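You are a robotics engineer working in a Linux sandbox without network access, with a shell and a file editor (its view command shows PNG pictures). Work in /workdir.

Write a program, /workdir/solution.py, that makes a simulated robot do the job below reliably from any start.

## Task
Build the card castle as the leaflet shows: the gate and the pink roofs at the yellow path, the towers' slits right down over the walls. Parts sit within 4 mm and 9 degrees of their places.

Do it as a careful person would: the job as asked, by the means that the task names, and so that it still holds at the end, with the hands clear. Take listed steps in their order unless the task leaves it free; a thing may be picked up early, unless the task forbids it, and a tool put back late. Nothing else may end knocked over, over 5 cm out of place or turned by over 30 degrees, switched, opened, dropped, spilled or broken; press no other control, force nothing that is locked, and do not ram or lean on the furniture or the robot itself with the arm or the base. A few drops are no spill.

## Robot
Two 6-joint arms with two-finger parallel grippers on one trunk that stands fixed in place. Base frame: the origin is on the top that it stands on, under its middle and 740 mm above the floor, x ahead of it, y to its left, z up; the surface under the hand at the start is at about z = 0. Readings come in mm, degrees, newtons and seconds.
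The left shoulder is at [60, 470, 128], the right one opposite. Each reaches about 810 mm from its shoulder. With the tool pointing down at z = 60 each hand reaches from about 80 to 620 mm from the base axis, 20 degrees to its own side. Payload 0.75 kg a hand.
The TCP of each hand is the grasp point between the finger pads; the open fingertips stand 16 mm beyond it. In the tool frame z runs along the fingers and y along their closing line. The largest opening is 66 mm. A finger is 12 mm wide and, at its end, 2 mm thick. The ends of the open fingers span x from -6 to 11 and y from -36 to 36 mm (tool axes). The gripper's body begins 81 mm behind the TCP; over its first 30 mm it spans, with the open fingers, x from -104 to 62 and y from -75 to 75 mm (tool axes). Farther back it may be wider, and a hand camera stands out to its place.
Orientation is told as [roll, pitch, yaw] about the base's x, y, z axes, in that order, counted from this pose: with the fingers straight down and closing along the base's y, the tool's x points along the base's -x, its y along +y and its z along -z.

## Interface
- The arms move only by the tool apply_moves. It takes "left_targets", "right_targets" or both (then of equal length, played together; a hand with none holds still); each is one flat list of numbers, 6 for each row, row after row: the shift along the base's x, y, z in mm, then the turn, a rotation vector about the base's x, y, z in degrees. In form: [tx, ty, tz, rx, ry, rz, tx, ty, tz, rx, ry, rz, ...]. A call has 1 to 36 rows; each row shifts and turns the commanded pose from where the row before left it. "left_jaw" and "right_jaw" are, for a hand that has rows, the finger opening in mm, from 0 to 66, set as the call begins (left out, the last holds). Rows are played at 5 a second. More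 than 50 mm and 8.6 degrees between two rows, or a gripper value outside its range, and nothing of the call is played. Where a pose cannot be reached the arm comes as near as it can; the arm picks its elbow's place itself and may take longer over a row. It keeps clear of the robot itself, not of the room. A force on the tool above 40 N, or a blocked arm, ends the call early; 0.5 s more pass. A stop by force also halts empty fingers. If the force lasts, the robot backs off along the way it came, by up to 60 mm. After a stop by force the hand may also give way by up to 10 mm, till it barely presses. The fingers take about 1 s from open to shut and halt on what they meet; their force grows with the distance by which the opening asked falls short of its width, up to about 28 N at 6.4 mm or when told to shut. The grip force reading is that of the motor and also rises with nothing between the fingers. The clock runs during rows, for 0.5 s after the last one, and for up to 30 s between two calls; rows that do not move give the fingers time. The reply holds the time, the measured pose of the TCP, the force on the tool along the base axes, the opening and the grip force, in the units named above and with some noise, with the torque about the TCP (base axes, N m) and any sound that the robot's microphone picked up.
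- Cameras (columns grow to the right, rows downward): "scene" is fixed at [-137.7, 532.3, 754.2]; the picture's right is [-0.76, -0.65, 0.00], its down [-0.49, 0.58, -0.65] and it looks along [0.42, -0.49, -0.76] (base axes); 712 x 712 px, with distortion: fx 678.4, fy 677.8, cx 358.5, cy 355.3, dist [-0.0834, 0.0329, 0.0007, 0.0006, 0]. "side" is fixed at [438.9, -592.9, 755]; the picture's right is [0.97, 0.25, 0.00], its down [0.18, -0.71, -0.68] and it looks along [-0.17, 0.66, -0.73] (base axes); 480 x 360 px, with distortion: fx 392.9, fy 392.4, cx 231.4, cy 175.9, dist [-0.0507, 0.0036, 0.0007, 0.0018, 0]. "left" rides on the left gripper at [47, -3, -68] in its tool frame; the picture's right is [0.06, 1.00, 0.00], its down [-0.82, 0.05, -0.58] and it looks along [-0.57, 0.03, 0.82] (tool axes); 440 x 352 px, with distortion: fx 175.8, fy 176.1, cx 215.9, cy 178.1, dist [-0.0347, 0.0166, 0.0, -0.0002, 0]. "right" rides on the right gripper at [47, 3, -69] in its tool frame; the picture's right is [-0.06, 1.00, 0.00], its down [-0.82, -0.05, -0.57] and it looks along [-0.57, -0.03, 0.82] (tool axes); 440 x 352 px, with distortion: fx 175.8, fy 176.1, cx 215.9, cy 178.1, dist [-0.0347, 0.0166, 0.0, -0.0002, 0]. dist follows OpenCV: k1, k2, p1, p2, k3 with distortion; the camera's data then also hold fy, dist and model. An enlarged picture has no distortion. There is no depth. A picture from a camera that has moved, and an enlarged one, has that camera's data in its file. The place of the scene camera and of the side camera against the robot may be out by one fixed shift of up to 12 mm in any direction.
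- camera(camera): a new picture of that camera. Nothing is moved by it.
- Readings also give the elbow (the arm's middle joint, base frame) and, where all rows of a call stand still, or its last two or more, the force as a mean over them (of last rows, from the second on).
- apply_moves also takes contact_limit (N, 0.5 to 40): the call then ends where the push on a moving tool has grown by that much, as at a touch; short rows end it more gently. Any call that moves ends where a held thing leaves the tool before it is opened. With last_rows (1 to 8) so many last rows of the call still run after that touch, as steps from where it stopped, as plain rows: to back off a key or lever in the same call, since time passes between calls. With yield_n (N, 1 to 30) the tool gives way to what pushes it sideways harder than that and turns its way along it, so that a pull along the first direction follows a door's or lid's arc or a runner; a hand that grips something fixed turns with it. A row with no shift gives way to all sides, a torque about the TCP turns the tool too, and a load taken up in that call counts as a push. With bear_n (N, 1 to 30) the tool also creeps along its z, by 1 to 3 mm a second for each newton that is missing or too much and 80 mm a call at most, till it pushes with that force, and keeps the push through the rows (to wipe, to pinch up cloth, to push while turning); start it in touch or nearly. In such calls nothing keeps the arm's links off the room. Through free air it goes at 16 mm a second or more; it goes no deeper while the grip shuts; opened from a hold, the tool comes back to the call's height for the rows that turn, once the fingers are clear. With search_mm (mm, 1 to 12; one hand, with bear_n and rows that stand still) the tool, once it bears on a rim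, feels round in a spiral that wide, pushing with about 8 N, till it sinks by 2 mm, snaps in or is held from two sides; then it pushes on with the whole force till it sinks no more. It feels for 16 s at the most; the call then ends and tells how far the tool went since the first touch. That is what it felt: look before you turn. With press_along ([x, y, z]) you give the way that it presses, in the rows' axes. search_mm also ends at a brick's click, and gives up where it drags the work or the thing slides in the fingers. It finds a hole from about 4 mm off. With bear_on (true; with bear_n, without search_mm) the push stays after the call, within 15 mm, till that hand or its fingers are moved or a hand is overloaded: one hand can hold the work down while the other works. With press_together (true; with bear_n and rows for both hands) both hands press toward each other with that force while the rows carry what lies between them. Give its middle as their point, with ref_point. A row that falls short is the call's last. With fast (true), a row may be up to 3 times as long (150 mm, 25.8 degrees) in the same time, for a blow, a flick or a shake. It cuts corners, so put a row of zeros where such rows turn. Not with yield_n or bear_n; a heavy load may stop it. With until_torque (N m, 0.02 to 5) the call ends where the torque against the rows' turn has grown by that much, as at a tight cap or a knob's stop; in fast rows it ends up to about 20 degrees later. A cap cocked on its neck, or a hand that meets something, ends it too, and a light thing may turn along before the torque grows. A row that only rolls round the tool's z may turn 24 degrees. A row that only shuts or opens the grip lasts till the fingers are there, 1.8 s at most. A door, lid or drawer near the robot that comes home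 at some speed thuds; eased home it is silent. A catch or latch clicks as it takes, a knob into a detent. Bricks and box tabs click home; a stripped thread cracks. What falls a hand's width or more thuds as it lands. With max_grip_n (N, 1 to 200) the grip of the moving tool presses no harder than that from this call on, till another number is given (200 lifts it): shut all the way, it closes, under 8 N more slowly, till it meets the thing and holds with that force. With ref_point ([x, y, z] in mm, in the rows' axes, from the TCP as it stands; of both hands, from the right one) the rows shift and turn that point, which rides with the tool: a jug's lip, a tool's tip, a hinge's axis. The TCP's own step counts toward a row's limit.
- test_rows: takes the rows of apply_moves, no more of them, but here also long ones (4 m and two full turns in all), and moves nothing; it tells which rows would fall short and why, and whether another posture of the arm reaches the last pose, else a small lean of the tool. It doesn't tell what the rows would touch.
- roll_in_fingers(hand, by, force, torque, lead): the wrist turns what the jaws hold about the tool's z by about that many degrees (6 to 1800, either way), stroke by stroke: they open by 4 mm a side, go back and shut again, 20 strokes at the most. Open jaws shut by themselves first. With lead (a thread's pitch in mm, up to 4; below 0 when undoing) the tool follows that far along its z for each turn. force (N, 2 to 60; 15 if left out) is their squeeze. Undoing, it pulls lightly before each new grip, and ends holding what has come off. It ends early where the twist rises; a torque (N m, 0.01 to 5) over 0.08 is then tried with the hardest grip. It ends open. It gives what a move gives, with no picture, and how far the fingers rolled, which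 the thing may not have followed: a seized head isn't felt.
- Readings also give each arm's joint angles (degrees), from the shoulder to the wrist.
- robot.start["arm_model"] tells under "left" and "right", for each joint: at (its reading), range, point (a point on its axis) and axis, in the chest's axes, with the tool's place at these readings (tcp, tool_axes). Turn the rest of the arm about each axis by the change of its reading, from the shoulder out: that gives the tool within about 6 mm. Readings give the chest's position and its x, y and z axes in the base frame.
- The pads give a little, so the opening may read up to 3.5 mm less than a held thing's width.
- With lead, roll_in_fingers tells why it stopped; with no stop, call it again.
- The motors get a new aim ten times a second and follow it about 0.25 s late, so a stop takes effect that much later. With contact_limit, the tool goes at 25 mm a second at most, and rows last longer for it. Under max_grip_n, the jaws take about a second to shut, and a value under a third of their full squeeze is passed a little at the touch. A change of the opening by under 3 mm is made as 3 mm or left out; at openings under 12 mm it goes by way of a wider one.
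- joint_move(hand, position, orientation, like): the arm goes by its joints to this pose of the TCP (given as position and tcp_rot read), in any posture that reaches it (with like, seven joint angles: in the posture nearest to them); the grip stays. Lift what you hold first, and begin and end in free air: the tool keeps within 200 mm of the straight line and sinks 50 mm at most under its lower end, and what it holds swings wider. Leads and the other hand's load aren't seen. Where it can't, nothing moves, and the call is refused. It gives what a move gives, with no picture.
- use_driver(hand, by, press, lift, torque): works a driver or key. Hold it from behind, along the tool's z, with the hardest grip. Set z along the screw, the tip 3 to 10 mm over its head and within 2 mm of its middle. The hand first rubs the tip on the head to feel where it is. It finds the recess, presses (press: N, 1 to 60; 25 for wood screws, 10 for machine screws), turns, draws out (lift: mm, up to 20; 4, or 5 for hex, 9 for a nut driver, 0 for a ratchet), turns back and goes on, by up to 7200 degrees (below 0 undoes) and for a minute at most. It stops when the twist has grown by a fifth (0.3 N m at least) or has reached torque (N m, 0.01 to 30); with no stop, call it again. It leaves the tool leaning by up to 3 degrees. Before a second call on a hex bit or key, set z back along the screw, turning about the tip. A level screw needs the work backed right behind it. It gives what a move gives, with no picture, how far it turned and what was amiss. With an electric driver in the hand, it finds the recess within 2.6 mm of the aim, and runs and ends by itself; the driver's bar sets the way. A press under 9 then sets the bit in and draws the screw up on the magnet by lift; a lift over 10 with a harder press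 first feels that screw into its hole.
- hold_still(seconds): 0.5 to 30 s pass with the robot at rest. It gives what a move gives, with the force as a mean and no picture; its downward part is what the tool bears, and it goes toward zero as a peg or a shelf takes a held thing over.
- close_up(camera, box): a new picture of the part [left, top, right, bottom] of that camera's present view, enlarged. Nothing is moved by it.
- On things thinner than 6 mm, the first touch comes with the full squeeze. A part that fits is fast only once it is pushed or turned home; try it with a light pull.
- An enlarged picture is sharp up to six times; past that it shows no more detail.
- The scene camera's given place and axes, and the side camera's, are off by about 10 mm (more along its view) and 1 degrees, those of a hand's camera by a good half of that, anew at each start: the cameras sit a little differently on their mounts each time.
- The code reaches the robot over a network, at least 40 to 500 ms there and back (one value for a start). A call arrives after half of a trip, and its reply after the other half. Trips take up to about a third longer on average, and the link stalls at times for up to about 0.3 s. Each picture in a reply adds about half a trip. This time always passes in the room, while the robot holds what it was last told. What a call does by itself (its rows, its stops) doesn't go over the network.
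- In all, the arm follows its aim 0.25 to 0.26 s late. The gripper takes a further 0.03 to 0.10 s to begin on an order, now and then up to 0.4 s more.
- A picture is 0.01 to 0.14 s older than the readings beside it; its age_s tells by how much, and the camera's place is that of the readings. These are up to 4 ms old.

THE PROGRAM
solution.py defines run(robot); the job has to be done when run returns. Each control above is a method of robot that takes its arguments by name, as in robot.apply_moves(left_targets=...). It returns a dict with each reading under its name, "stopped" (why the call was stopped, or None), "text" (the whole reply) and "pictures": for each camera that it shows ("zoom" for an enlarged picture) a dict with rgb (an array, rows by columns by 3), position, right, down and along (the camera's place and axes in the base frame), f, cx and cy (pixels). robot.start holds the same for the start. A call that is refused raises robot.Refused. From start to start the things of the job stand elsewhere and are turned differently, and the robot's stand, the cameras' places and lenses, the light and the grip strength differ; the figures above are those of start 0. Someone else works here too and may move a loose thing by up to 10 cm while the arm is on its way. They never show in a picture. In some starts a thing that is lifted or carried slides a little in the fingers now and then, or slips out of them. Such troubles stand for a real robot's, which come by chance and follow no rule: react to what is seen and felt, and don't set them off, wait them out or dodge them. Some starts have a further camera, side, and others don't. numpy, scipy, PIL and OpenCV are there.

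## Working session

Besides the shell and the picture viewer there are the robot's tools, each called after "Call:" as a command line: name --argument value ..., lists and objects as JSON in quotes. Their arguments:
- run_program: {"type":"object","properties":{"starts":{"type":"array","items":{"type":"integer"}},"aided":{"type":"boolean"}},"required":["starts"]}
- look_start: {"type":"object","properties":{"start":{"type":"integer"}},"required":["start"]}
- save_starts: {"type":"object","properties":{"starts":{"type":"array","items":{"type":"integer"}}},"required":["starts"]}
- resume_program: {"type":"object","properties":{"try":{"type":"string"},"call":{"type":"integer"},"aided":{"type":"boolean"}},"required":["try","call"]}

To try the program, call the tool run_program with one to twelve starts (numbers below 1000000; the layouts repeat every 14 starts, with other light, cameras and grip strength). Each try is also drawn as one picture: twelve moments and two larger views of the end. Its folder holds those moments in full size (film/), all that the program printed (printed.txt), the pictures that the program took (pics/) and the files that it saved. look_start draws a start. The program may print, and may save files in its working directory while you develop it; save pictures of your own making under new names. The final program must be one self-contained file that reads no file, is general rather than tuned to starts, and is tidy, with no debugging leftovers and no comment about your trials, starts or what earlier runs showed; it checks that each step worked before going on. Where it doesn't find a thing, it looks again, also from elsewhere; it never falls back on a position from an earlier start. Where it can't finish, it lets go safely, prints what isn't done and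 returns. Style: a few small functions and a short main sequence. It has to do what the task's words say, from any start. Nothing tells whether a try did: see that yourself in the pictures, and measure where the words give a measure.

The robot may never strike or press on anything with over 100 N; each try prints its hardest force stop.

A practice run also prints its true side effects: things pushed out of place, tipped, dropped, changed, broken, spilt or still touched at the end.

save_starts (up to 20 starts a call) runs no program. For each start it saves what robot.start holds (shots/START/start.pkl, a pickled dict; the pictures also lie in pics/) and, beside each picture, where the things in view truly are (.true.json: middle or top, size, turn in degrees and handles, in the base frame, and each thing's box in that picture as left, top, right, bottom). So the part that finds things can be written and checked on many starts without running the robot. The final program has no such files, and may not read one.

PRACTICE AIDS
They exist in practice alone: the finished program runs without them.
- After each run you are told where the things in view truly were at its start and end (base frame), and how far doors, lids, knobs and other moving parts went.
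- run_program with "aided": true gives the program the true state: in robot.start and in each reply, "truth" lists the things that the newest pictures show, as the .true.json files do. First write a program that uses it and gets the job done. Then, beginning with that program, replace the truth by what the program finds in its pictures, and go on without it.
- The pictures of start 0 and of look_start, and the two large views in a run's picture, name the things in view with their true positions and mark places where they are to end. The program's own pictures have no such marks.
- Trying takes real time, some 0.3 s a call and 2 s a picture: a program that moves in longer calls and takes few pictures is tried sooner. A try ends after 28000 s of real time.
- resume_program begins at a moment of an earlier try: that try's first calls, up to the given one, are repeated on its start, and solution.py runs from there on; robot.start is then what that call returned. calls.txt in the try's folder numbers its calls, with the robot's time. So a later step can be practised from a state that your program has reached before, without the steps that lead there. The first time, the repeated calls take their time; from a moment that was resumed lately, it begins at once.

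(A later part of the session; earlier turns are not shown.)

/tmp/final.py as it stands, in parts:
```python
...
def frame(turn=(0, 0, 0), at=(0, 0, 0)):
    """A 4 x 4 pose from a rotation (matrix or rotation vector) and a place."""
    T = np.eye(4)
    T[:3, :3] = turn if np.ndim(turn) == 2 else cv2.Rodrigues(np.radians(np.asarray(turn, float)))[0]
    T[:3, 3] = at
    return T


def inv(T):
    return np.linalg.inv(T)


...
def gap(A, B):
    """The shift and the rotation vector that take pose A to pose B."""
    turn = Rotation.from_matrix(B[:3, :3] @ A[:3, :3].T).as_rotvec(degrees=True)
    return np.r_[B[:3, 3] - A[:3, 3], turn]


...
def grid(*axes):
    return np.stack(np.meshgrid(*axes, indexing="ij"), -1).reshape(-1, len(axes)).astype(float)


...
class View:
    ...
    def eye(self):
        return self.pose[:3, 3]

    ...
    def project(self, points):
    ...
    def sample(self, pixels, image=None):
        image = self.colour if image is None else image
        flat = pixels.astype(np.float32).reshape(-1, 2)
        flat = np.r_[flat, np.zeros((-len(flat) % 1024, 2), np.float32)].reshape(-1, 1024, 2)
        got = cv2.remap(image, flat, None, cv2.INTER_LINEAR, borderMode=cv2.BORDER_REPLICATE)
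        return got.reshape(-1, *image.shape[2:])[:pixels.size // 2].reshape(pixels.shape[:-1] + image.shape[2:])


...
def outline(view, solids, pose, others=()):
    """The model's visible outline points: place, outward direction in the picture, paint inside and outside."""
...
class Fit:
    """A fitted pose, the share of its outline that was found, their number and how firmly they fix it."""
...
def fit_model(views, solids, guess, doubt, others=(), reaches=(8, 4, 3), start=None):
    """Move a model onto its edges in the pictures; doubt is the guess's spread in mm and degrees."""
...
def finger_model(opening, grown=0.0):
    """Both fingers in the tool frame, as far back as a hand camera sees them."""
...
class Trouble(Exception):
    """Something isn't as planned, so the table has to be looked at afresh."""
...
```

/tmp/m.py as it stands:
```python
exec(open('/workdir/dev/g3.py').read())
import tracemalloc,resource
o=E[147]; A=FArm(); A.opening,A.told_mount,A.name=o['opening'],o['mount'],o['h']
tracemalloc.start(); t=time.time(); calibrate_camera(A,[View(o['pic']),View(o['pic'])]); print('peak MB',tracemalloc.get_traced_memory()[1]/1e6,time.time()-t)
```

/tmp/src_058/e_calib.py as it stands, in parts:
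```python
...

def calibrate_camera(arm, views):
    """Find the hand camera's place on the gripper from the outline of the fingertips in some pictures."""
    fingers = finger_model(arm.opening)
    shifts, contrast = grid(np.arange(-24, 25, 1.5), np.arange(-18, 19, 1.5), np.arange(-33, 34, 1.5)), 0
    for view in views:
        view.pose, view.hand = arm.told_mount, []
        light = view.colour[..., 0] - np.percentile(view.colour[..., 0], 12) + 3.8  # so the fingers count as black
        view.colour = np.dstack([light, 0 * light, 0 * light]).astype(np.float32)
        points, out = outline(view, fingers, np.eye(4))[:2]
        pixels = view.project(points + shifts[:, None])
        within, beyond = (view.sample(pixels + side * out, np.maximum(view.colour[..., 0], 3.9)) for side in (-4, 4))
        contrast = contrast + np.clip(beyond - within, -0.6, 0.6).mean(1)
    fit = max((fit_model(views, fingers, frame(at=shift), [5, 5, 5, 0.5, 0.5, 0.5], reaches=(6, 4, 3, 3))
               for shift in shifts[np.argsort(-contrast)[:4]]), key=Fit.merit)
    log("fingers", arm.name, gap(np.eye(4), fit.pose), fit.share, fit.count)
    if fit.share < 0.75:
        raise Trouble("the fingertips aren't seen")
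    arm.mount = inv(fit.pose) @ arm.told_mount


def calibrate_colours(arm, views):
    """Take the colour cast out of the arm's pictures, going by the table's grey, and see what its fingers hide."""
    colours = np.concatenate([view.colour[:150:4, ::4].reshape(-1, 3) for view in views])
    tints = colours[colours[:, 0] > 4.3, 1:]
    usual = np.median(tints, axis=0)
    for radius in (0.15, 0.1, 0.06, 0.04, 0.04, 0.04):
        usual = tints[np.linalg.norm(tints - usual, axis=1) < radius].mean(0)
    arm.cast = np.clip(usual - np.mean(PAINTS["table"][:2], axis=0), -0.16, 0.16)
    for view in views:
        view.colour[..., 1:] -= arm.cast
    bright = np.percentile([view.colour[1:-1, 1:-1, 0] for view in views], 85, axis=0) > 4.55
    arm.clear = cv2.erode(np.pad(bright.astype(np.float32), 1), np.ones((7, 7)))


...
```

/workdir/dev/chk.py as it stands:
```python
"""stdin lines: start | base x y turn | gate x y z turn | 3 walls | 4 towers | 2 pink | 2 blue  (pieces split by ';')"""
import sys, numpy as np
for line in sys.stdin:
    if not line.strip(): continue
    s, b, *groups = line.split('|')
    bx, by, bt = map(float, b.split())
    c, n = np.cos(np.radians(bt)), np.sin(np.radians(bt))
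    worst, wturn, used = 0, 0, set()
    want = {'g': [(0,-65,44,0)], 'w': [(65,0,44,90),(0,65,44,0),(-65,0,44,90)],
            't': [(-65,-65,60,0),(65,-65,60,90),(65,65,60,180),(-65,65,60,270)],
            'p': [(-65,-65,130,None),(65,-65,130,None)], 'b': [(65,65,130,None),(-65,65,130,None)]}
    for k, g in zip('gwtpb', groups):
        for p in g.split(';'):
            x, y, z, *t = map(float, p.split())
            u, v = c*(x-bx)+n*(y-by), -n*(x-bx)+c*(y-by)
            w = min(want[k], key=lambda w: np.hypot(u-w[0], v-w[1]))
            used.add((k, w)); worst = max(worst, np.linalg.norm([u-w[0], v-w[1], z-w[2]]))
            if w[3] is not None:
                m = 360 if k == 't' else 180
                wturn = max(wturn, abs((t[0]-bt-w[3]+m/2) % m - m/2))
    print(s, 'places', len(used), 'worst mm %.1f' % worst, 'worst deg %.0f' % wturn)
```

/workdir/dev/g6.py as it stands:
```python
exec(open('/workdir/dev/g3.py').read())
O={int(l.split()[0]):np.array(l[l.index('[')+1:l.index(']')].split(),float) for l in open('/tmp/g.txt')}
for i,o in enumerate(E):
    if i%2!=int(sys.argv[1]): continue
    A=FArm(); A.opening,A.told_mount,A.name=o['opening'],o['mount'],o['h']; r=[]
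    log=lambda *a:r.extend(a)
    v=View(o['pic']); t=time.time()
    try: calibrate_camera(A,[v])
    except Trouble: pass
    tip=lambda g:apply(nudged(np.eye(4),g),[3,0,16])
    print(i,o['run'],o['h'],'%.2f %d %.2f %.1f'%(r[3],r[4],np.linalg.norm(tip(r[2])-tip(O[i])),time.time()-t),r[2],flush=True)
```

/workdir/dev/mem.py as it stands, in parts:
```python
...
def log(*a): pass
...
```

```bash
cd /workdir && python3 - <<'EOF'
f='/workdir/src/e_calib.py'; s=open(f).read()
a=s.index('def calibrate_camera'); b=s.index('def calibrate_colours')
s=s[:a]+'''def contrasts(view, solids, shifts):
    """For each shift of a black model, how much brighter the picture is just outside its outline than inside."""
    points, out = outline(view, solids, np.eye(4))[:2]
    light, found = np.maximum(view.colour[..., 0], 3.9), []
    for some in np.array_split(shifts, 100):
        pixels = view.project(points + some[:, None])
        found.append(np.clip(view.sample(pixels + 4 * out, light) - view.sample(pixels - 4 * out, light), -0.6, 0.6))
    return np.concatenate([steps.mean(1) for steps in found])


def calibrate_camera(arm, views):
    """Find the hand camera's place on the gripper from the outline of the fingertips in some pictures."""
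    fingers = finger_model(arm.opening)
    for view in views:
        view.pose, view.hand = arm.told_mount, []
        view.colour[..., 0] += 3.8 - np.percentile(view.colour[..., 0], 12)  # so the fingers count as black
        view.colour[..., 1:] = 0
    shifts = grid(np.arange(-24, 25, 1.5), np.arange(-18, 19, 1.5), np.arange(-33, 34, 1.5))
    best = shifts[np.argsort(-sum(contrasts(view, fingers, shifts) for view in views))[:4]]
    fit = max((fit_model(views, fingers, frame(at=shift), [5, 5, 5, 0.5, 0.5, 0.5], reaches=(6, 4, 3, 3))
               for shift in best), key=Fit.merit)
    log("fingers", arm.name, gap(np.eye(4), fit.pose), fit.share, fit.count)
    if fit.share < 0.75:
        raise Trouble("the fingertips aren't seen")
    arm.mount = inv(fit.pose) @ arm.told_mount


'''+s[b:]
s=s.replace('''        found.append(np.clip(view.sample(pixels + 4 * out, light) - view.sample(pixels - 4 * out, light), -0.6, 0.6))
    return np.concatenate([steps.mean(1) for steps in found])''','''        steps = view.sample(pixels + 4 * out, light) - view.sample(pixels - 4 * out, light)
        found.append(np.clip(steps, -0.6, 0.6).mean(1))
    return np.concatenate(found)''')
open(f,'w').write(s)
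EOF
export OMP_NUM_THREADS=1; python3 /tmp/m.py; (python3 dev/g6.py 0 > /tmp/h0.txt & python3 dev/g6.py 1 > /tmp/h1.txt; wait); cat /tmp/h0.txt /tmp/h1.txt > /tmp/h.txt; wc -l /tmp/h.txt; awk '$4<0.93 || $6>0.45' /tmp/h.txt | cut -c1-130; python3 dev/mem.py 2>&1 | tail -22 | tr '\n' ';'; python3 dev/final.py && cp solution.py /tmp/final_c.py && cp -r src /tmp/src_060
python3 dev/chk.py <<'EOF'
224|216 -49 -91|151 -49 44 90|218 16 44 0;281 -50 44 90;216 -114 44 0|280 -115 60 89;151 -113 60 -1;152 17 60 -91;282 15 60 179|151 -113 130;152 17 130|282 15 130;280 -114 130
235|173 -42 85|238 -48 44 -95|108 -37 44 -95;179 22 44 -5;167 -107 44 -5|114 28 60 -96;243 17 60 176;232 -112 60 86;103 -102 60 -4|243 16 130;232 -112 130|114 28 130;103 -102 130
EOF
```

```text
fingers left [-6.77  4.06 13.25  0.23  0.    0.48] 0.99 322
peak MB 13.814622 1.340005874633789
149 /tmp/h.txt
12 032_start0 left 0.92 146 0.01 0.8 [-10.08  -0.69   3.83   0.12   0.05   0.04]
120 050_start150 left 0.97 150 2.92 0.9 [-5.22 -0.44  2.2  -0.06  0.02  0.49]
147 057_start220 left 0.99 161 9.84 0.5 [-6.78  4.02 13.27  0.11  0.    0.39]
rss at start 108;views 38 70.62528;votes 117 MB 7.0 s;leaflet 16 MB 4.2 s;parts 102 MB 27.9 s;spots 117 MB 6.4 s;rest tower 46 MB 9.7 s;move tower 32 MB 0.9 s;11.22510836571555;build tower 2 MB 2.0 s;rest blue roof 83 MB 18.1 s;move blue roof 31 MB 1.0 s;1.0064984315377101;build blue roof 4 MB 1.0 s;rest wall 17 MB 3.9 s;move wall 7 MB 0.4 s;4.085480287632672;build wall 2 MB 0.2 s;1978 lines
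224 places 12 worst mm 1.1 worst deg 1
235 places 12 worst mm 1.2 worst deg 1
```

Call:
run_program --starts '[225,226,236,237,238,239,240,241,242,243,244,245]' --aided false

```text
start 225: the program ran to its end; ended at 1148 s after 761 calls; force stops 0; side effects: none; picture: runs/060_start225/film.png
truly, at the start (base frame, mm): castle base middle [210.0, -4.0, 10.0], turned -92.0 degrees; gate wall middle [55.0, 200.0, 38.0], turned -90.0 degrees; slit tower middle [239.0, 270.0, 54.0], turned -45.0 degrees; pink tower roof middle [44.0, -201.0, 39.0], turned 79.0 degrees; castle wall middle [100.0, 200.0, 38.0], turned -90.0 degrees; slit tower middle [257.0, 141.0, 54.0], turned 93.0 degrees; pink tower roof middle [153.0, -305.0, 39.0], turned -18.0 degrees; castle wall middle [145.0, 200.0, 38.0], turned -90.0 degrees; slit tower middle [309.0, -152.0, 22.0], turned 158.0 degrees; blue tower roof middle [28.0, -286.0, 39.0], turned 79.0 degrees; castle wall middle [10.0, 200.0, 38.0], turned -90.0 degrees; slit tower middle [307.0, -313.0, 44.0], turned -93.0 degrees; blue tower roof middle [133.0, -218.0, 39.0], turned 79.0 degrees; castle leaflet middle [443.0, -105.0, 133.0], turned -94.0 degrees; tower board middle [125.0, -260.0, 3.0], turned -101.0 degrees; wall board middle [125.0, 200.0, 10.0], turned -90.0 degrees
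truly, at the end (base frame, mm): castle base middle [210.0, -4.0, 10.0], turned -92.0 degrees; gate wall middle [145.0, -3.0, 44.0], turned -91.0 degrees; slit tower middle [277.0, 58.0, 60.0], turned 179.0 degrees; pink tower roof middle [148.0, 62.0, 130.0], turned 72.0 degrees; castle wall middle [212.0, 60.0, 44.0], turned -1.0 degrees; slit tower middle [273.0, -71.0, 60.0], turned 88.0 degrees; pink tower roof middle [144.0, -67.0, 130.0], turned -44.0 degrees; castle wall middle [275.0, -7.0, 44.0], turned -92.0 degrees; slit tower middle [148.0, 62.0, 60.0], turned -93.0 degrees; blue tower roof middle [277.0, 58.0, 130.0], turned 5.0 degrees; castle wall middle [208.0, -69.0, 44.0], turned -1.0 degrees; slit tower middle [144.0, -67.0, 60.0], turned -3.0 degrees; blue tower roof middle [274.0, -71.0, 130.0], turned 95.0 degrees; castle leaflet middle [443.0, -105.0, 133.0], turned -94.0 degrees; tower board middle [125.0, -260.0, 3.0], turned -101.0 degrees; wall board middle [125.0, 200.0, 10.0], turned -90.0 degrees
The castle is built.

start 226: the program ran to its end; ended at 1144 s after 803 calls; force stops 0; side effects: none; picture: runs/060_start226/film.png
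truly, at the start (base frame, mm): castle base middle [160.0, -30.0, 10.0], turned -90.0 degrees; gate wall middle [40.0, 216.0, 38.0], turned -95.0 degrees; slit tower middle [211.0, 283.0, 54.0], turned -130.0 degrees; pink tower roof middle [7.0, -214.0, 39.0], turned 101.0 degrees; castle wall middle [85.0, 212.0, 38.0], turned -95.0 degrees; slit tower middle [138.0, 78.0, 33.0], turned -8.0 degrees; pink tower roof middle [135.0, -324.0, 39.0], turned 130.0 degrees; castle wall middle [130.0, 208.0, 38.0], turned -95.0 degrees; slit tower middle [211.0, -174.0, 54.0], turned -111.0 degrees; blue tower roof middle [25.0, -323.0, 39.0], turned 20.0 degrees; castle wall middle [-5.0, 220.0, 38.0], turned -95.0 degrees; slit tower middle [318.0, -292.0, 22.0], turned -86.0 degrees; blue tower roof middle [129.0, -187.0, 39.0], turned -76.0 degrees; castle leaflet middle [438.0, -56.0, 133.0], turned -83.0 degrees; tower board middle [110.0, -258.0, 3.0], turned -89.0 degrees; coin chute middle [330.0, -695.0, 46.0], turned -180.0 degrees
truly, at the end (base frame, mm): castle base middle [160.0, -30.0, 10.0], turned -90.0 degrees; gate wall middle [95.0, -30.0, 44.0], turned -90.0 degrees; slit tower middle [95.0, 35.0, 60.0], turned -91.0 degrees; pink tower roof middle [96.0, 35.0, 130.0], turned 102.0 degrees; castle wall middle [160.0, 35.0, 44.0], turned 1.0 degrees; slit tower middle [225.0, -95.0, 60.0], turned 91.0 degrees; pink tower roof middle [96.0, -95.0, 130.0], turned 79.0 degrees; castle wall middle [225.0, -29.0, 44.0], turned -90.0 degrees; slit tower middle [225.0, 35.0, 60.0], turned 180.0 degrees; blue tower roof middle [226.0, 34.0, 130.0], turned -39.0 degrees; castle wall middle [161.0, -95.0, 44.0], turned 0.0 degrees; slit tower middle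 [95.0, -95.0, 60.0], turned 1.0 degrees; blue tower roof middle [226.0, -95.0, 130.0], turned -4.0 degrees; castle leaflet middle [438.0, -56.0, 133.0], turned -83.0 degrees; tower board middle [110.0, -258.0, 3.0], turned -89.0 degrees; wall board middle [110.0, 210.0, 10.0], turned -95.0 degrees
The castle is built.

start 236: the program ran to its end; ended at 1208 s after 763 calls; force stops 0; side effects: none; picture: runs/060_start236/film.png
truly, at the start (base frame, mm): castle base middle [160.0, 20.0, 10.0], turned -90.0 degrees; gate wall middle [50.0, 239.0, 38.0], turned -85.0 degrees; slit tower middle [228.0, 409.0, 22.0], turned -163.0 degrees; pink tower roof middle [44.0, -112.0, 36.0], turned 4.0 degrees; castle wall middle [95.0, 243.0, 38.0], turned -85.0 degrees; slit tower middle [227.0, 173.0, 54.0], turned 120.0 degrees; pink tower roof middle [125.0, -253.0, 39.0], turned 90.0 degrees; castle wall middle [140.0, 247.0, 38.0], turned -85.0 degrees; slit tower middle [198.0, -82.0, 34.0], turned 173.0 degrees; blue tower roof middle [4.0, -257.0, 39.0], turned -32.0 degrees; castle wall middle [6.0, 235.0, 38.0], turned -85.0 degrees; slit tower middle [251.0, -370.0, 22.0], turned 22.0 degrees; blue tower roof middle [125.0, -167.0, 39.0], turned 90.0 degrees; tower board middle [125.0, -210.0, 3.0], turned -90.0 degrees; coin chute middle [330.0, -645.0, 46.0], turned -180.0 degrees; wall board middle [120.0, 245.0, 10.0], turned -85.0 degrees
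truly, at the end (base frame, mm): castle base middle [160.0, 20.0, 10.0], turned -90.0 degrees; gate wall middle [95.0, 21.0, 44.0], turned -90.0 degrees; slit tower middle [95.0, 85.0, 60.0], turned -90.0 degrees; pink tower roof middle [96.0, 85.0, 130.0], turned 19.0 degrees; castle wall middle [225.0, 21.0, 44.0], turned -90.0 degrees; slit tower middle [225.0, -45.0, 60.0], turned 91.0 degrees; pink tower roof middle [96.0, -46.0, 130.0], turned 48.0 degrees; castle wall middle [160.0, 85.0, 44.0], turned 0.0 degrees; slit tower middle [225.0, 85.0, 60.0], turned -180.0 degrees; blue tower roof middle [225.0, 84.0, 130.0], turned -73.0 degrees; castle wall middle [159.0, -45.0, 44.0], turned 0.0 degrees; slit tower middle [95.0, -45.0, 60.0], turned 0.0 degrees; blue tower roof middle [226.0, -45.0, 130.0], turned 94.0 degrees; tower board middle [125.0, -210.0, 3.0], turned -90.0 degrees; wall board middle [120.0, 245.0, 10.0], turned -85.0 degrees; castle leaflet middle [432.0, 5.0, 133.0], turned -105.0 degrees
The castle is built.

start 237: the program ran to its end; ended at 1207 s after 741 calls; force stops 0; side effects: none; picture: runs/060_start237/film.png
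truly, at the start (base frame, mm): castle base middle [184.0, -36.0, 10.0], turned -91.0 degrees; gate wall middle [56.0, 208.0, 38.0], turned -92.0 degrees; slit tower middle [219.0, 276.0, 54.0], turned 19.0 degrees; pink tower roof middle [22.0, -195.0, 39.0], turned -159.0 degrees; castle wall middle [101.0, 206.0, 38.0], turned -92.0 degrees; slit tower middle [360.0, 100.0, 22.0], turned 29.0 degrees; pink tower roof middle [134.0, -275.0, 39.0], turned 173.0 degrees; castle wall middle [146.0, 204.0, 38.0], turned -92.0 degrees; slit tower middle [212.0, -214.0, 54.0], turned -17.0 degrees; blue tower roof middle [3.0, -309.0, 39.0], turned -45.0 degrees; castle wall middle [11.0, 210.0, 38.0], turned -92.0 degrees; slit tower middle [255.0, -325.0, 54.0], turned 166.0 degrees; blue tower roof middle [134.0, -193.0, 39.0], turned -53.0 degrees; tower board middle [135.0, -256.0, 3.0], turned -88.0 degrees; castle leaflet middle [509.0, -66.0, 133.0], turned -84.0 degrees; coin chute middle [330.0, -695.0, 46.0], turned -180.0 degrees
truly, at the end (base frame, mm): castle base middle [184.0, -36.0, 10.0], turned -91.0 degrees; gate wall middle [119.0, -35.0, 44.0], turned -92.0 degrees; slit tower middle [251.0, 28.0, 60.0], turned 179.0 degrees; pink tower roof middle [122.0, 30.0, 130.0], turned -158.0 degrees; castle wall middle [185.0, 29.0, 44.0], turned -2.0 degrees; slit tower middle [121.0, 31.0, 60.0], turned -91.0 degrees; pink tower roof middle [119.0, -99.0, 130.0], turned 114.0 degrees; castle wall middle [250.0, -36.0, 44.0], turned -91.0 degrees; slit tower middle [119.0, -99.0, 60.0], turned 0.0 degrees; blue tower roof middle [251.0, 28.0, 130.0], turned -113.0 degrees; castle wall middle [184.0, -100.0, 44.0], turned -2.0 degrees; slit tower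 middle [248.0, -102.0, 60.0], turned 88.0 degrees; blue tower roof middle [249.0, -101.0, 130.0], turned 18.0 degrees; castle leaflet middle [509.0, -66.0, 133.0], turned -84.0 degrees; tower board middle [135.0, -256.0, 3.0], turned -88.0 degrees; wall board middle [126.0, 205.0, 10.0], turned -92.0 degrees
The castle is built.

start 238: the program ran to its end; ended at 1692 s after 859 calls; force stops 0; side effects: none; picture: runs/060_start238/film.png
truly, at the start (base frame, mm): castle base middle [216.0, -49.0, 10.0], turned -91.0 degrees; gate wall middle [305.0, -262.0, 38.0], turned 91.0 degrees; slit tower middle [126.0, -329.0, 54.0], turned -120.0 degrees; pink tower roof middle [331.0, 156.0, 39.0], turned -110.0 degrees; castle wall middle [260.0, -262.0, 38.0], turned 91.0 degrees; slit tower middle [158.0, -217.0, 54.0], turned 116.0 degrees; pink tower roof middle [207.0, 243.0, 39.0], turned -67.0 degrees; castle wall middle [215.0, -263.0, 38.0], turned 91.0 degrees; slit tower middle [10.0, 195.0, 22.0], turned -78.0 degrees; blue tower roof middle [352.0, 271.0, 39.0], turned -75.0 degrees; castle wall middle [350.0, -261.0, 38.0], turned 91.0 degrees; slit tower middle [107.0, 293.0, 54.0], turned 130.0 degrees; blue tower roof middle [202.0, 112.0, 36.0], turned -134.0 degrees; tower board middle [219.0, 214.0, 3.0], turned 92.0 degrees; wall board middle [235.0, -263.0, 10.0], turned 91.0 degrees
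truly, at the end (base frame, mm): castle base middle [216.0, -49.0, 10.0], turned -91.0 degrees; gate wall middle [151.0, -47.0, 44.0], turned -90.0 degrees; slit tower middle [280.0, -114.0, 60.0], turned 89.0 degrees; pink tower roof middle [151.0, -113.0, 130.0], turned -103.0 degrees; castle wall middle [217.0, 16.0, 44.0], turned -1.0 degrees; slit tower middle [151.0, -113.0, 60.0], turned -1.0 degrees; pink tower roof middle [152.0, 17.0, 130.0], turned -103.0 degrees; castle wall middle [215.0, -114.0, 44.0], turned 0.0 degrees; slit tower middle [152.0, 17.0, 60.0], turned -91.0 degrees; blue tower roof middle [282.0, 16.0, 130.0], turned -37.0 degrees; castle wall middle [281.0, -50.0, 44.0], turned -90.0 degrees; slit tower middle [282.0, 16.0, 60.0], turned 179.0 degrees; blue tower roof middle [281.0, -114.0, 130.0], turned -135.0 degrees; wall board middle [235.0, -263.0, 10.0], turned 91.0 degrees; tower board middle [219.0, 214.0, 3.0], turned 92.0 degrees
Looking again: the tower didn't stay where it was put.
Looking again: a pink roof isn't where it was.
The castle is built.

start 239: the program ran to its end; ended at 1235 s after 730 calls; force stops 0; side effects: none; picture: runs/060_start239/film.png
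truly, at the start (base frame, mm): castle base middle [210.0, -4.0, 10.0], turned -92.0 degrees; gate wall middle [55.0, 200.0, 38.0], turned -90.0 degrees; slit tower middle [239.0, 270.0, 54.0], turned -45.0 degrees; pink tower roof middle [44.0, -201.0, 39.0], turned 79.0 degrees; castle wall middle [100.0, 200.0, 38.0], turned -90.0 degrees; slit tower middle [257.0, 141.0, 54.0], turned 93.0 degrees; pink tower roof middle [153.0, -305.0, 39.0], turned -18.0 degrees; castle wall middle [145.0, 200.0, 38.0], turned -90.0 degrees; slit tower middle [309.0, -152.0, 22.0], turned 158.0 degrees; blue tower roof middle [28.0, -286.0, 39.0], turned 79.0 degrees; castle wall middle [10.0, 200.0, 38.0], turned -90.0 degrees; slit tower middle [307.0, -312.0, 44.0], turned -93.0 degrees; blue tower roof middle [133.0, -218.0, 39.0], turned 79.0 degrees; coin chute middle [330.0, -695.0, 46.0], turned -180.0 degrees; castle leaflet middle [443.0, -105.0, 133.0], turned -94.0 degrees; wall board middle [125.0, 200.0, 10.0], turned -90.0 degrees
truly, at the end (base frame, mm): castle base middle [210.0, -4.0, 10.0], turned -92.0 degrees; gate wall middle [145.0, -1.0, 44.0], turned -91.0 degrees; slit tower middle [277.0, 59.0, 60.0], turned 178.0 degrees; pink tower roof middle [148.0, 62.0, 130.0], turned 72.0 degrees; castle wall middle [212.0, 61.0, 44.0], turned -2.0 degrees; slit tower middle [274.0, -71.0, 60.0], turned 87.0 degrees; pink tower roof middle [144.0, -67.0, 130.0], turned -46.0 degrees; castle wall middle [275.0, -5.0, 44.0], turned -91.0 degrees; slit tower middle [147.0, 63.0, 60.0], turned -92.0 degrees; blue tower roof middle [277.0, 58.0, 130.0], turned -21.0 degrees; castle wall middle [209.0, -69.0, 44.0], turned -1.0 degrees; slit tower middle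 [144.0, -67.0, 60.0], turned -2.0 degrees; blue tower roof middle [274.0, -72.0, 130.0], turned 74.0 degrees; castle leaflet middle [443.0, -105.0, 133.0], turned -94.0 degrees; tower board middle [125.0, -260.0, 3.0], turned -101.0 degrees; wall board middle [125.0, 200.0, 10.0], turned -90.0 degrees
The castle is built.

start 240: the program ran to its end; ended at 1096 s after 751 calls; force stops 0; side effects: none; picture: runs/060_start240/film.png
truly, at the start (base frame, mm): castle base middle [160.0, -30.0, 10.0], turned -90.0 degrees; gate wall middle [40.0, 216.0, 38.0], turned -95.0 degrees; slit tower middle [211.0, 283.0, 54.0], turned -130.0 degrees; pink tower roof middle [7.0, -214.0, 39.0], turned 101.0 degrees; castle wall middle [85.0, 212.0, 38.0], turned -95.0 degrees; slit tower middle [138.0, 78.0, 33.0], turned -8.0 degrees; pink tower roof middle [135.0, -324.0, 39.0], turned 130.0 degrees; castle wall middle [130.0, 208.0, 38.0], turned -95.0 degrees; slit tower middle [211.0, -174.0, 54.0], turned -111.0 degrees; blue tower roof middle [25.0, -323.0, 39.0], turned 20.0 degrees; castle wall middle [-5.0, 220.0, 38.0], turned -95.0 degrees; slit tower middle [318.0, -292.0, 22.0], turned -86.0 degrees; blue tower roof middle [129.0, -187.0, 39.0], turned -76.0 degrees; coin chute middle [330.0, -695.0, 46.0], turned -180.0 degrees; tower board middle [110.0, -258.0, 3.0], turned -89.0 degrees; wall board middle [110.0, 210.0, 10.0], turned -95.0 degrees
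truly, at the end (base frame, mm): castle base middle [160.0, -25.0, 10.0], turned -91.0 degrees; gate wall middle [95.0, -23.0, 44.0], turned -91.0 degrees; slit tower middle [96.0, 41.0, 60.0], turned -91.0 degrees; pink tower roof middle [96.0, 41.0, 130.0], turned 103.0 degrees; castle wall middle [162.0, 40.0, 44.0], turned -1.0 degrees; slit tower middle [226.0, 38.0, 60.0], turned 180.0 degrees; pink tower roof middle [94.0, -89.0, 130.0], turned 102.0 degrees; castle wall middle [225.0, -26.0, 44.0], turned -92.0 degrees; slit tower middle [94.0, -89.0, 60.0], turned -2.0 degrees; blue tower roof middle [226.0, 38.0, 130.0], turned -67.0 degrees; castle wall middle [159.0, -90.0, 44.0], turned -1.0 degrees; slit tower middle [223.0, -91.0, 60.0], turned 89.0 degrees; blue tower roof middle [224.0, -91.0, 130.0], turned -1.0 degrees; castle leaflet middle [438.0, -56.0, 133.0], turned -83.0 degrees; tower board middle [110.0, -258.0, 3.0], turned -89.0 degrees; wall board middle [110.0, 210.0, 10.0], turned -95.0 degrees
The castle is built.

start 241: the program ran to its end; ended at 1223 s after 784 calls; force stops 0; side effects: none; picture: runs/060_start241/film.png
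truly, at the start (base frame, mm): castle base middle [201.0, -26.0, 10.0], turned -92.0 degrees; gate wall middle [44.0, 218.0, 38.0], turned -93.0 degrees; slit tower middle [201.0, 281.0, 54.0], turned -106.0 degrees; pink tower roof middle [36.0, -179.0, 39.0], turned -73.0 degrees; castle wall middle [89.0, 216.0, 38.0], turned -93.0 degrees; slit tower middle [209.0, 144.0, 54.0], turned 170.0 degrees; pink tower roof middle [142.0, -301.0, 39.0], turned 83.0 degrees; castle wall middle [134.0, 214.0, 38.0], turned -93.0 degrees; slit tower middle [248.0, -195.0, 54.0], turned 52.0 degrees; blue tower roof middle [26.0, -288.0, 39.0], turned -60.0 degrees; castle wall middle [-1.0, 220.0, 38.0], turned -93.0 degrees; slit tower middle [273.0, -325.0, 54.0], turned 22.0 degrees; blue tower roof middle [152.0, -215.0, 39.0], turned 83.0 degrees; tower board middle [147.0, -258.0, 3.0], turned -97.0 degrees; castle leaflet middle [443.0, -65.0, 133.0], turned -90.0 degrees; coin chute middle [330.0, -695.0, 46.0], turned 180.0 degrees
truly, at the end (base frame, mm): castle base middle [201.0, -26.0, 10.0], turned -92.0 degrees; gate wall middle [136.0, -25.0, 44.0], turned -91.0 degrees; slit tower middle [138.0, 41.0, 60.0], turned -93.0 degrees; pink tower roof middle [138.0, 40.0, 130.0], turned -75.0 degrees; castle wall middle [202.0, 38.0, 44.0], turned -2.0 degrees; slit tower middle [268.0, 36.0, 60.0], turned 178.0 degrees; pink tower roof middle [134.0, -89.0, 130.0], turned 69.0 degrees; castle wall middle [266.0, -29.0, 44.0], turned -92.0 degrees; slit tower middle [264.0, -94.0, 60.0], turned 88.0 degrees; blue tower roof middle [268.0, 36.0, 130.0], turned -121.0 degrees; castle wall middle [199.0, -91.0, 44.0], turned -2.0 degrees; slit tower middle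 [134.0, -89.0, 60.0], turned -1.0 degrees; blue tower roof middle [264.0, -94.0, 130.0], turned 92.0 degrees; castle leaflet middle [443.0, -65.0, 133.0], turned -90.0 degrees; tower board middle [147.0, -258.0, 3.0], turned -97.0 degrees; wall board middle [114.0, 215.0, 10.0], turned -93.0 degrees
Looking again: stopped in row 8 (right hand): the held thing left the tool; the commanded pose is now the measured one.
The castle is built.

start 242: the program ran to its end; ended at 927 s after 688 calls; force stops 0; side effects: none; picture: runs/060_start242/film.png
truly, at the start (base frame, mm): castle base middle [182.0, 39.0, 10.0], turned -89.0 degrees; gate wall middle [35.0, 258.0, 38.0], turned -94.0 degrees; slit tower middle [160.0, 359.0, 50.0], turned -141.0 degrees; pink tower roof middle [3.0, -152.0, 39.0], turned -32.0 degrees; castle wall middle [80.0, 255.0, 38.0], turned -94.0 degrees; slit tower middle [232.0, 218.0, 54.0], turned 59.0 degrees; pink tower roof middle [117.0, -260.0, 39.0], turned 84.0 degrees; castle wall middle [125.0, 252.0, 38.0], turned -94.0 degrees; slit tower middle [244.0, -189.0, 54.0], turned -57.0 degrees; blue tower roof middle [2.0, -288.0, 39.0], turned -18.0 degrees; castle wall middle [-10.0, 262.0, 38.0], turned -94.0 degrees; slit tower middle [186.0, -257.0, 54.0], turned -103.0 degrees; blue tower roof middle [125.0, -120.0, 36.0], turned -176.0 degrees; castle leaflet middle [498.0, -4.0, 133.0], turned -81.0 degrees; tower board middle [122.0, -217.0, 3.0], turned -96.0 degrees; coin chute middle [330.0, -645.0, 46.0], turned -180.0 degrees
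truly, at the end (base frame, mm): castle base middle [182.0, 39.0, 10.0], turned -89.0 degrees; gate wall middle [117.0, 38.0, 44.0], turned -89.0 degrees; slit tower middle [116.0, 103.0, 60.0], turned -89.0 degrees; pink tower roof middle [116.0, 103.0, 130.0], turned -54.0 degrees; castle wall middle [180.0, 104.0, 44.0], turned 1.0 degrees; slit tower middle [246.0, 105.0, 60.0], turned -179.0 degrees; pink tower roof middle [119.0, -27.0, 130.0], turned 38.0 degrees; castle wall middle [247.0, 40.0, 44.0], turned -89.0 degrees; slit tower middle [118.0, -27.0, 60.0], turned 1.0 degrees; blue tower roof middle [249.0, -25.0, 130.0], turned -54.0 degrees; castle wall middle [183.0, -25.0, 44.0], turned 1.0 degrees; slit tower middle [248.0, -25.0, 60.0], turned 92.0 degrees; blue tower roof middle [246.0, 105.0, 130.0], turned -167.0 degrees; tower board middle [122.0, -217.0, 3.0], turned -96.0 degrees; wall board middle [105.0, 253.0, 10.0], turned -94.0 degrees; castle leaflet middle [498.0, -4.0, 133.0], turned -81.0 degrees
The castle is built.

start 243: the program ran to its end; ended at 1018 s after 726 calls; force stops 0; side effects: none; picture: runs/060_start243/film.png
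truly, at the start (base frame, mm): castle base middle [166.0, 21.0, 10.0], turned -87.0 degrees; gate wall middle [54.0, 255.0, 38.0], turned -85.0 degrees; slit tower middle [189.0, 336.0, 54.0], turned 81.0 degrees; pink tower roof middle [13.0, -168.0, 39.0], turned 106.0 degrees; castle wall middle [99.0, 259.0, 38.0], turned -85.0 degrees; slit tower middle [195.0, 246.0, 54.0], turned 18.0 degrees; pink tower roof middle [136.0, -308.0, 36.0], turned 5.0 degrees; castle wall middle [144.0, 263.0, 38.0], turned -85.0 degrees; slit tower middle [320.0, -85.0, 22.0], turned 100.0 degrees; blue tower roof middle [-8.0, -290.0, 39.0], turned 96.0 degrees; castle wall middle [10.0, 251.0, 38.0], turned -85.0 degrees; slit tower middle [217.0, -368.0, 22.0], turned 3.0 degrees; blue tower roof middle [125.0, -167.0, 39.0], turned 90.0 degrees; castle leaflet middle [470.0, -91.0, 133.0], turned -85.0 degrees; tower board middle [125.0, -210.0, 3.0], turned -90.0 degrees; wall board middle [124.0, 261.0, 10.0], turned -85.0 degrees
truly, at the end (base frame, mm): castle base middle [166.0, 21.0, 10.0], turned -87.0 degrees; gate wall middle [101.0, 17.0, 44.0], turned -87.0 degrees; slit tower middle [227.0, 89.0, 60.0], turned -177.0 degrees; pink tower roof middle [98.0, 82.0, 130.0], turned 95.0 degrees; castle wall middle [231.0, 24.0, 44.0], turned -87.0 degrees; slit tower middle [234.0, -40.0, 60.0], turned 94.0 degrees; pink tower roof middle [105.0, -47.0, 130.0], turned -99.0 degrees; castle wall middle [163.0, 86.0, 44.0], turned 3.0 degrees; slit tower middle [105.0, -47.0, 60.0], turned 3.0 degrees; blue tower roof middle [228.0, 88.0, 130.0], turned 24.0 degrees; castle wall middle [169.0, -44.0, 44.0], turned 3.0 degrees; slit tower middle [98.0, 82.0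, 60.0], turned -88.0 degrees; blue tower roof middle [235.0, -40.0, 130.0], turned 90.0 degrees; castle leaflet middle [470.0, -91.0, 133.0], turned -85.0 degrees; wall board middle [124.0, 261.0, 10.0], turned -85.0 degrees; tower board middle [125.0, -210.0, 3.0], turned -90.0 degrees
The castle is built.

start 244: the program ran to its end; ended at 1507 s after 990 calls; force stops 0; side effects: none; picture: runs/060_start244/film.png
truly, at the start (base frame, mm): castle base middle [166.0, 26.0, 10.0], turned -90.0 degrees; gate wall middle [74.0, 264.0, 38.0], turned -90.0 degrees; slit tower middle [217.0, 312.0, 54.0], turned 156.0 degrees; pink tower roof middle [21.0, -148.0, 39.0], turned -84.0 degrees; castle wall middle [119.0, 264.0, 38.0], turned -90.0 degrees; slit tower middle [209.0, 192.0, 54.0], turned -135.0 degrees; pink tower roof middle [141.0, -248.0, 39.0], turned 82.0 degrees; castle wall middle [164.0, 264.0, 38.0], turned -90.0 degrees; slit tower middle [258.0, -146.0, 54.0], turned 157.0 degrees; blue tower roof middle [16.0, -285.0, 36.0], turned 112.0 degrees; castle wall middle [29.0, 265.0, 38.0], turned -90.0 degrees; slit tower middle [256.0, -259.0, 54.0], turned -142.0 degrees; blue tower roof middle [153.0, -163.0, 39.0], turned 82.0 degrees; coin chute middle [330.0, -645.0, 46.0], turned -180.0 degrees; wall board middle [144.0, 264.0, 10.0], turned -90.0 degrees; castle leaflet middle [455.0, 47.0, 133.0], turned -78.0 degrees
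truly, at the end (base frame, mm): castle base middle [168.0, 27.0, 10.0], turned -90.0 degrees; gate wall middle [103.0, 28.0, 44.0], turned -90.0 degrees; slit tower middle [233.0, 92.0, 60.0], turned 179.0 degrees; pink tower roof middle [104.0, 92.0, 130.0], turned -101.0 degrees; castle wall middle [168.0, 92.0, 44.0], turned 0.0 degrees; slit tower middle [103.0, 92.0, 60.0], turned -91.0 degrees; pink tower roof middle [104.0, -38.0, 130.0], turned 83.0 degrees; castle wall middle [167.0, -38.0, 44.0], turned 180.0 degrees; slit tower middle [233.0, -38.0, 60.0], turned 89.0 degrees; blue tower roof middle [233.0, 92.0, 130.0], turned 27.0 degrees; castle wall middle [233.0, 26.0, 44.0], turned -90.0 degrees; slit tower middle [103.0, -38.0, 60.0], turned 0.0 degrees; blue tower roof middle [233.0, -38.0, 130.0], turned 85.0 degrees; castle leaflet middle [455.0, 47.0, 133.0], turned -78.0 degrees; tower board middle [147.0, -205.0, 3.0], turned -98.0 degrees; wall board middle [144.0, 264.0, 10.0], turned -90.0 degrees
Looking again: stopped in row 15 (left hand): the held thing left the tool; the commanded pose is now the measured one.
Looking again: the fingers met something.
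Looking again: the fingers met something.
The castle is built.

start 245: the program ran to its end; ended at 1313 s after 803 calls; force stops 0; side effects: none; picture: runs/060_start245/film.png
truly, at the start (base frame, mm): castle base middle [192.0, 28.0, 10.0], turned 79.0 degrees; gate wall middle [245.0, -200.0, 38.0], turned 90.0 degrees; slit tower middle [101.0, -330.0, 48.0], turned 141.0 degrees; pink tower roof middle [299.0, 231.0, 39.0], turned -49.0 degrees; castle wall middle [200.0, -200.0, 38.0], turned 90.0 degrees; slit tower middle [37.0, -135.0, 54.0], turned -165.0 degrees; pink tower roof middle [178.0, 326.0, 39.0], turned 26.0 degrees; castle wall middle [155.0, -200.0, 38.0], turned 90.0 degrees; slit tower middle [43.0, 233.0, 54.0], turned -164.0 degrees; blue tower roof middle [284.0, 319.0, 39.0], turned 40.0 degrees; castle wall middle [290.0, -200.0, 38.0], turned 90.0 degrees; slit tower middle [-42.0, 274.0, 22.0], turned -97.0 degrees; blue tower roof middle [171.0, 227.0, 39.0], turned -92.0 degrees; tower board middle [173.0, 270.0, 3.0], turned 88.0 degrees; wall board middle [175.0, -200.0, 10.0], turned 90.0 degrees
truly, at the end (base frame, mm): castle base middle [192.0, 28.0, 10.0], turned 79.0 degrees; gate wall middle [256.0, 15.0, 44.0], turned 79.0 degrees; slit tower middle [243.0, -48.0, 60.0], turned 79.0 degrees; pink tower roof middle [244.0, -47.0, 130.0], turned 97.0 degrees; castle wall middle [128.0, 41.0, 44.0], turned 79.0 degrees; slit tower middle [268.0, 80.0, 60.0], turned 168.0 degrees; pink tower roof middle [269.0, 79.0, 130.0], turned 30.0 degrees; castle wall middle [179.0, -35.0, 44.0], turned -11.0 degrees; slit tower middle [141.0, 105.0, 60.0], turned -100.0 degrees; blue tower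 roof middle [116.0, -23.0, 130.0], turned 53.0 degrees; castle wall middle [205.0, 92.0, 44.0], turned -11.0 degrees; slit tower middle [116.0, -23.0, 60.0], turned -11.0 degrees; blue tower roof middle [141.0, 105.0, 130.0], turned -121.0 degrees; tower board middle [173.0, 270.0, 3.0], turned 88.0 degrees; wall board middle [175.0, -200.0, 10.0], turned 90.0 degrees
Looking again: the tower has slipped.
The castle is built.
```

```bash
cd /workdir && cmp solution.py /tmp/final_c.py && echo same && python3 -m py_compile solution.py && wc -l solution.py && ls && ls -d */ | head -30 && cat dev/chk.py
```

```text
same
1977 solution.py
__pycache__
dev
mont.py
pics
runs
shots
show_true.py
solution.py
src
start0
__pycache__/
dev/
pics/
runs/
shots/
src/
start0/
"""stdin lines: start | base x y turn | gate x y z turn | 3 walls | 4 towers | 2 pink | 2 blue  (pieces split by ';')"""
import sys, numpy as np
for line in sys.stdin:
    if not line.strip(): continue
    s, b, *groups = line.split('|')
    bx, by, bt = map(float, b.split())
    c, n = np.cos(np.radians(bt)), np.sin(np.radians(bt))
    worst, wturn, used = 0, 0, set()
    want = {'g': [(0,-65,44,0)], 'w': [(65,0,44,90),(0,65,44,0),(-65,0,44,90)],
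            't': [(-65,-65,60,0),(65,-65,60,90),(65,65,60,180),(-65,65,60,270)],
            'p': [(-65,-65,130,None),(65,-65,130,None)], 'b': [(65,65,130,None),(-65,65,130,None)]}
    for k, g in zip('gwtpb', groups):
        for p in g.split(';'):
            x, y, z, *t = map(float, p.split())
            u, v = c*(x-bx)+n*(y-by), -n*(x-bx)+c*(y-by)
            w = min(want[k], key=lambda w: np.hypot(u-w[0], v-w[1]))
            used.add((k, w)); worst = max(worst, np.linalg.norm([u-w[0], v-w[1], z-w[2]]))
            if w[3] is not None:
                m = 360 if k == 't' else 180
                wturn = max(wturn, abs((t[0]-bt-w[3]+m/2) % m - m/2))
    print(s, 'places', len(used), 'worst mm %.1f' % worst, 'worst deg %.0f' % wturn)
```

```bash
cd /workdir && find . -maxdepth 2 -type d -name '*060*' | head -30
```

```text
./runs/060_start240
./runs/060_start238
./runs/060_start236
./runs/060_start241
./runs/060_start242
./runs/060_start239
./runs/060_start237
./runs/060_start226
./runs/060_start244
./runs/060_start225
./runs/060_start243
./runs/060_start245
```

```bash
cd /workdir && ls runs/060_start244 runs/060_start244/film; ls runs | tail -20; for s in 236 237 238 239 240 241 242 243 244 245 225 226; do echo "== $s"; cat runs/060_start$s/printed.txt | tail -8; done
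```

```text
runs/060_start244:
calls.txt
film
film.png
pics
printed.txt
solution.py

runs/060_start244/film:
00_0s.png
01_38s.png
02_82s.png
03_134s.png
04_238s.png
05_344s.png
06_483s.png
07_693s.png
08_907s.png
09_1121s.png
10_1313s.png
11_1507s.png
059_start228
059_start229
059_start230
059_start231
059_start232
059_start233
059_start234
059_start235
060_start225
060_start226
060_start236
060_start237
060_start238
060_start239
060_start240
060_start241
060_start242
060_start243
060_start244
060_start245
== 236
The castle is built.
== 237
The castle is built.
== 238
Looking again: the tower didn't stay where it was put.
Looking again: a pink roof isn't where it was.
The castle is built.
== 239
The castle is built.
== 240
The castle is built.
== 241
Looking again: stopped in row 8 (right hand): the held thing left the tool; the commanded pose is now the measured one.
The castle is built.
== 242
The castle is built.
== 243
The castle is built.
== 244
Looking again: stopped in row 15 (left hand): the held thing left the tool; the commanded pose is now the measured one.
Looking again: the fingers met something.
Looking again: the fingers met something.
The castle is built.
== 245
Looking again: the tower has slipped.
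The castle is built.
== 225
The castle is built.
== 226
The castle is built.
```

View /workdir/runs/060_start244/film.png

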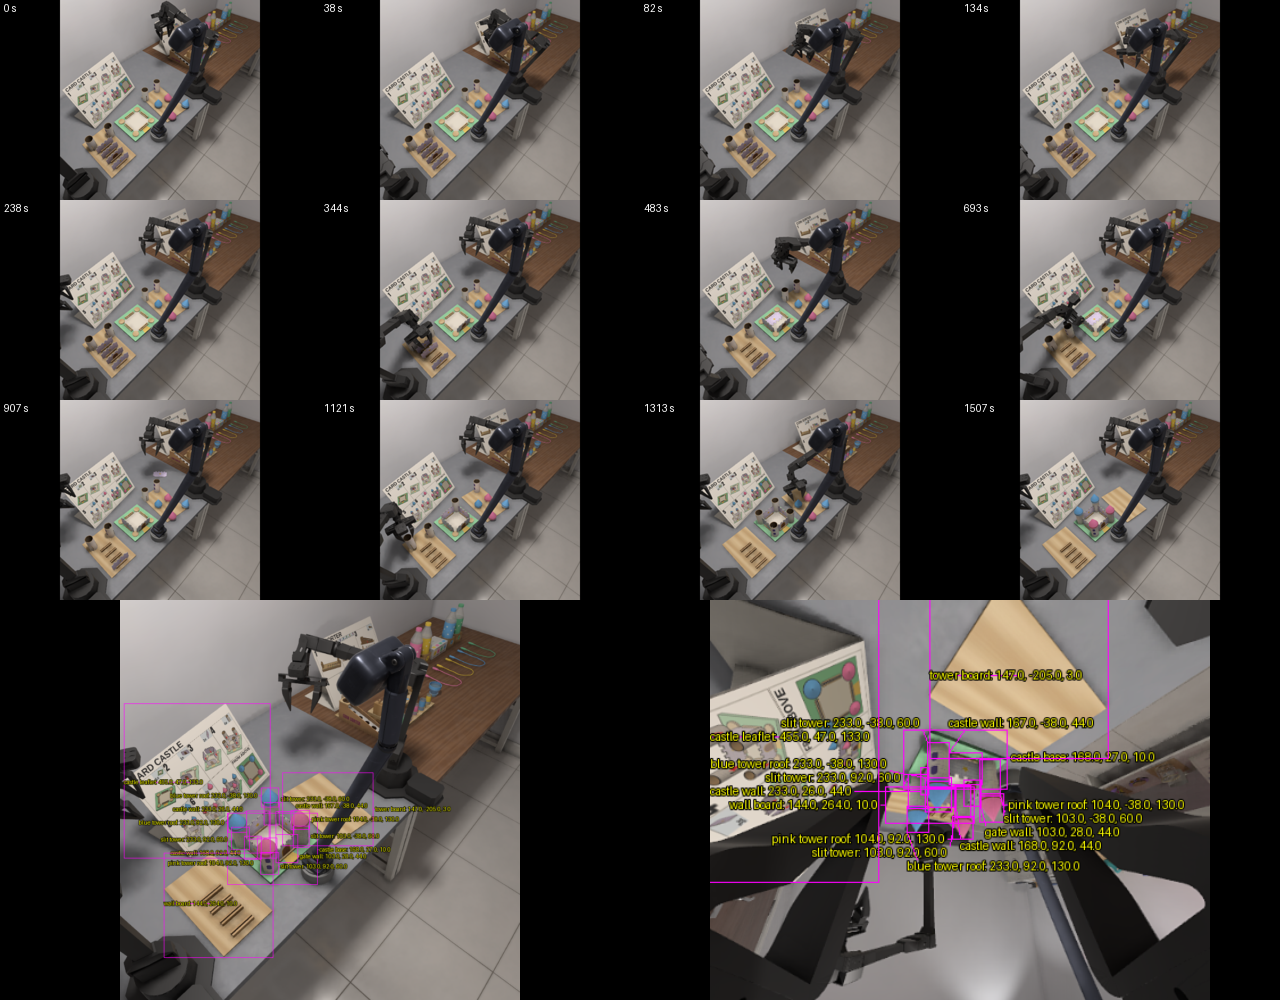

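```bash
cd /workdir && cmp solution.py runs/060_start244/solution.py && echo "same as run 060"; grep -n "open(\|pickle\|truth\|np.load\|imwrite\|\.save(" solution.py | head
```

```text
same as run 060
```

```bash
cd /workdir && python3 -c "
from PIL import Image
fs=['06_483s','07_693s','08_907s','09_1121s','10_1313s','11_1507s']
ims=[Image.open(f'runs/060_start244/film/{f}.png').convert('RGB') for f in fs]
print(ims[0].size)
w,h=ims[0].size
box=(int(w*0.05),int(h*0.28),int(w*0.72),int(h*0.92))
cs=[i.crop(box).resize((560,535)) for i in ims]
m=Image.new('RGB',(560*3,535*2))
for k,c in enumerate(cs): m.paste(c,((k%3)*560,(k//3)*535))
m.save('/tmp/m244_final.png')
"
```

```text
(640, 400)
```

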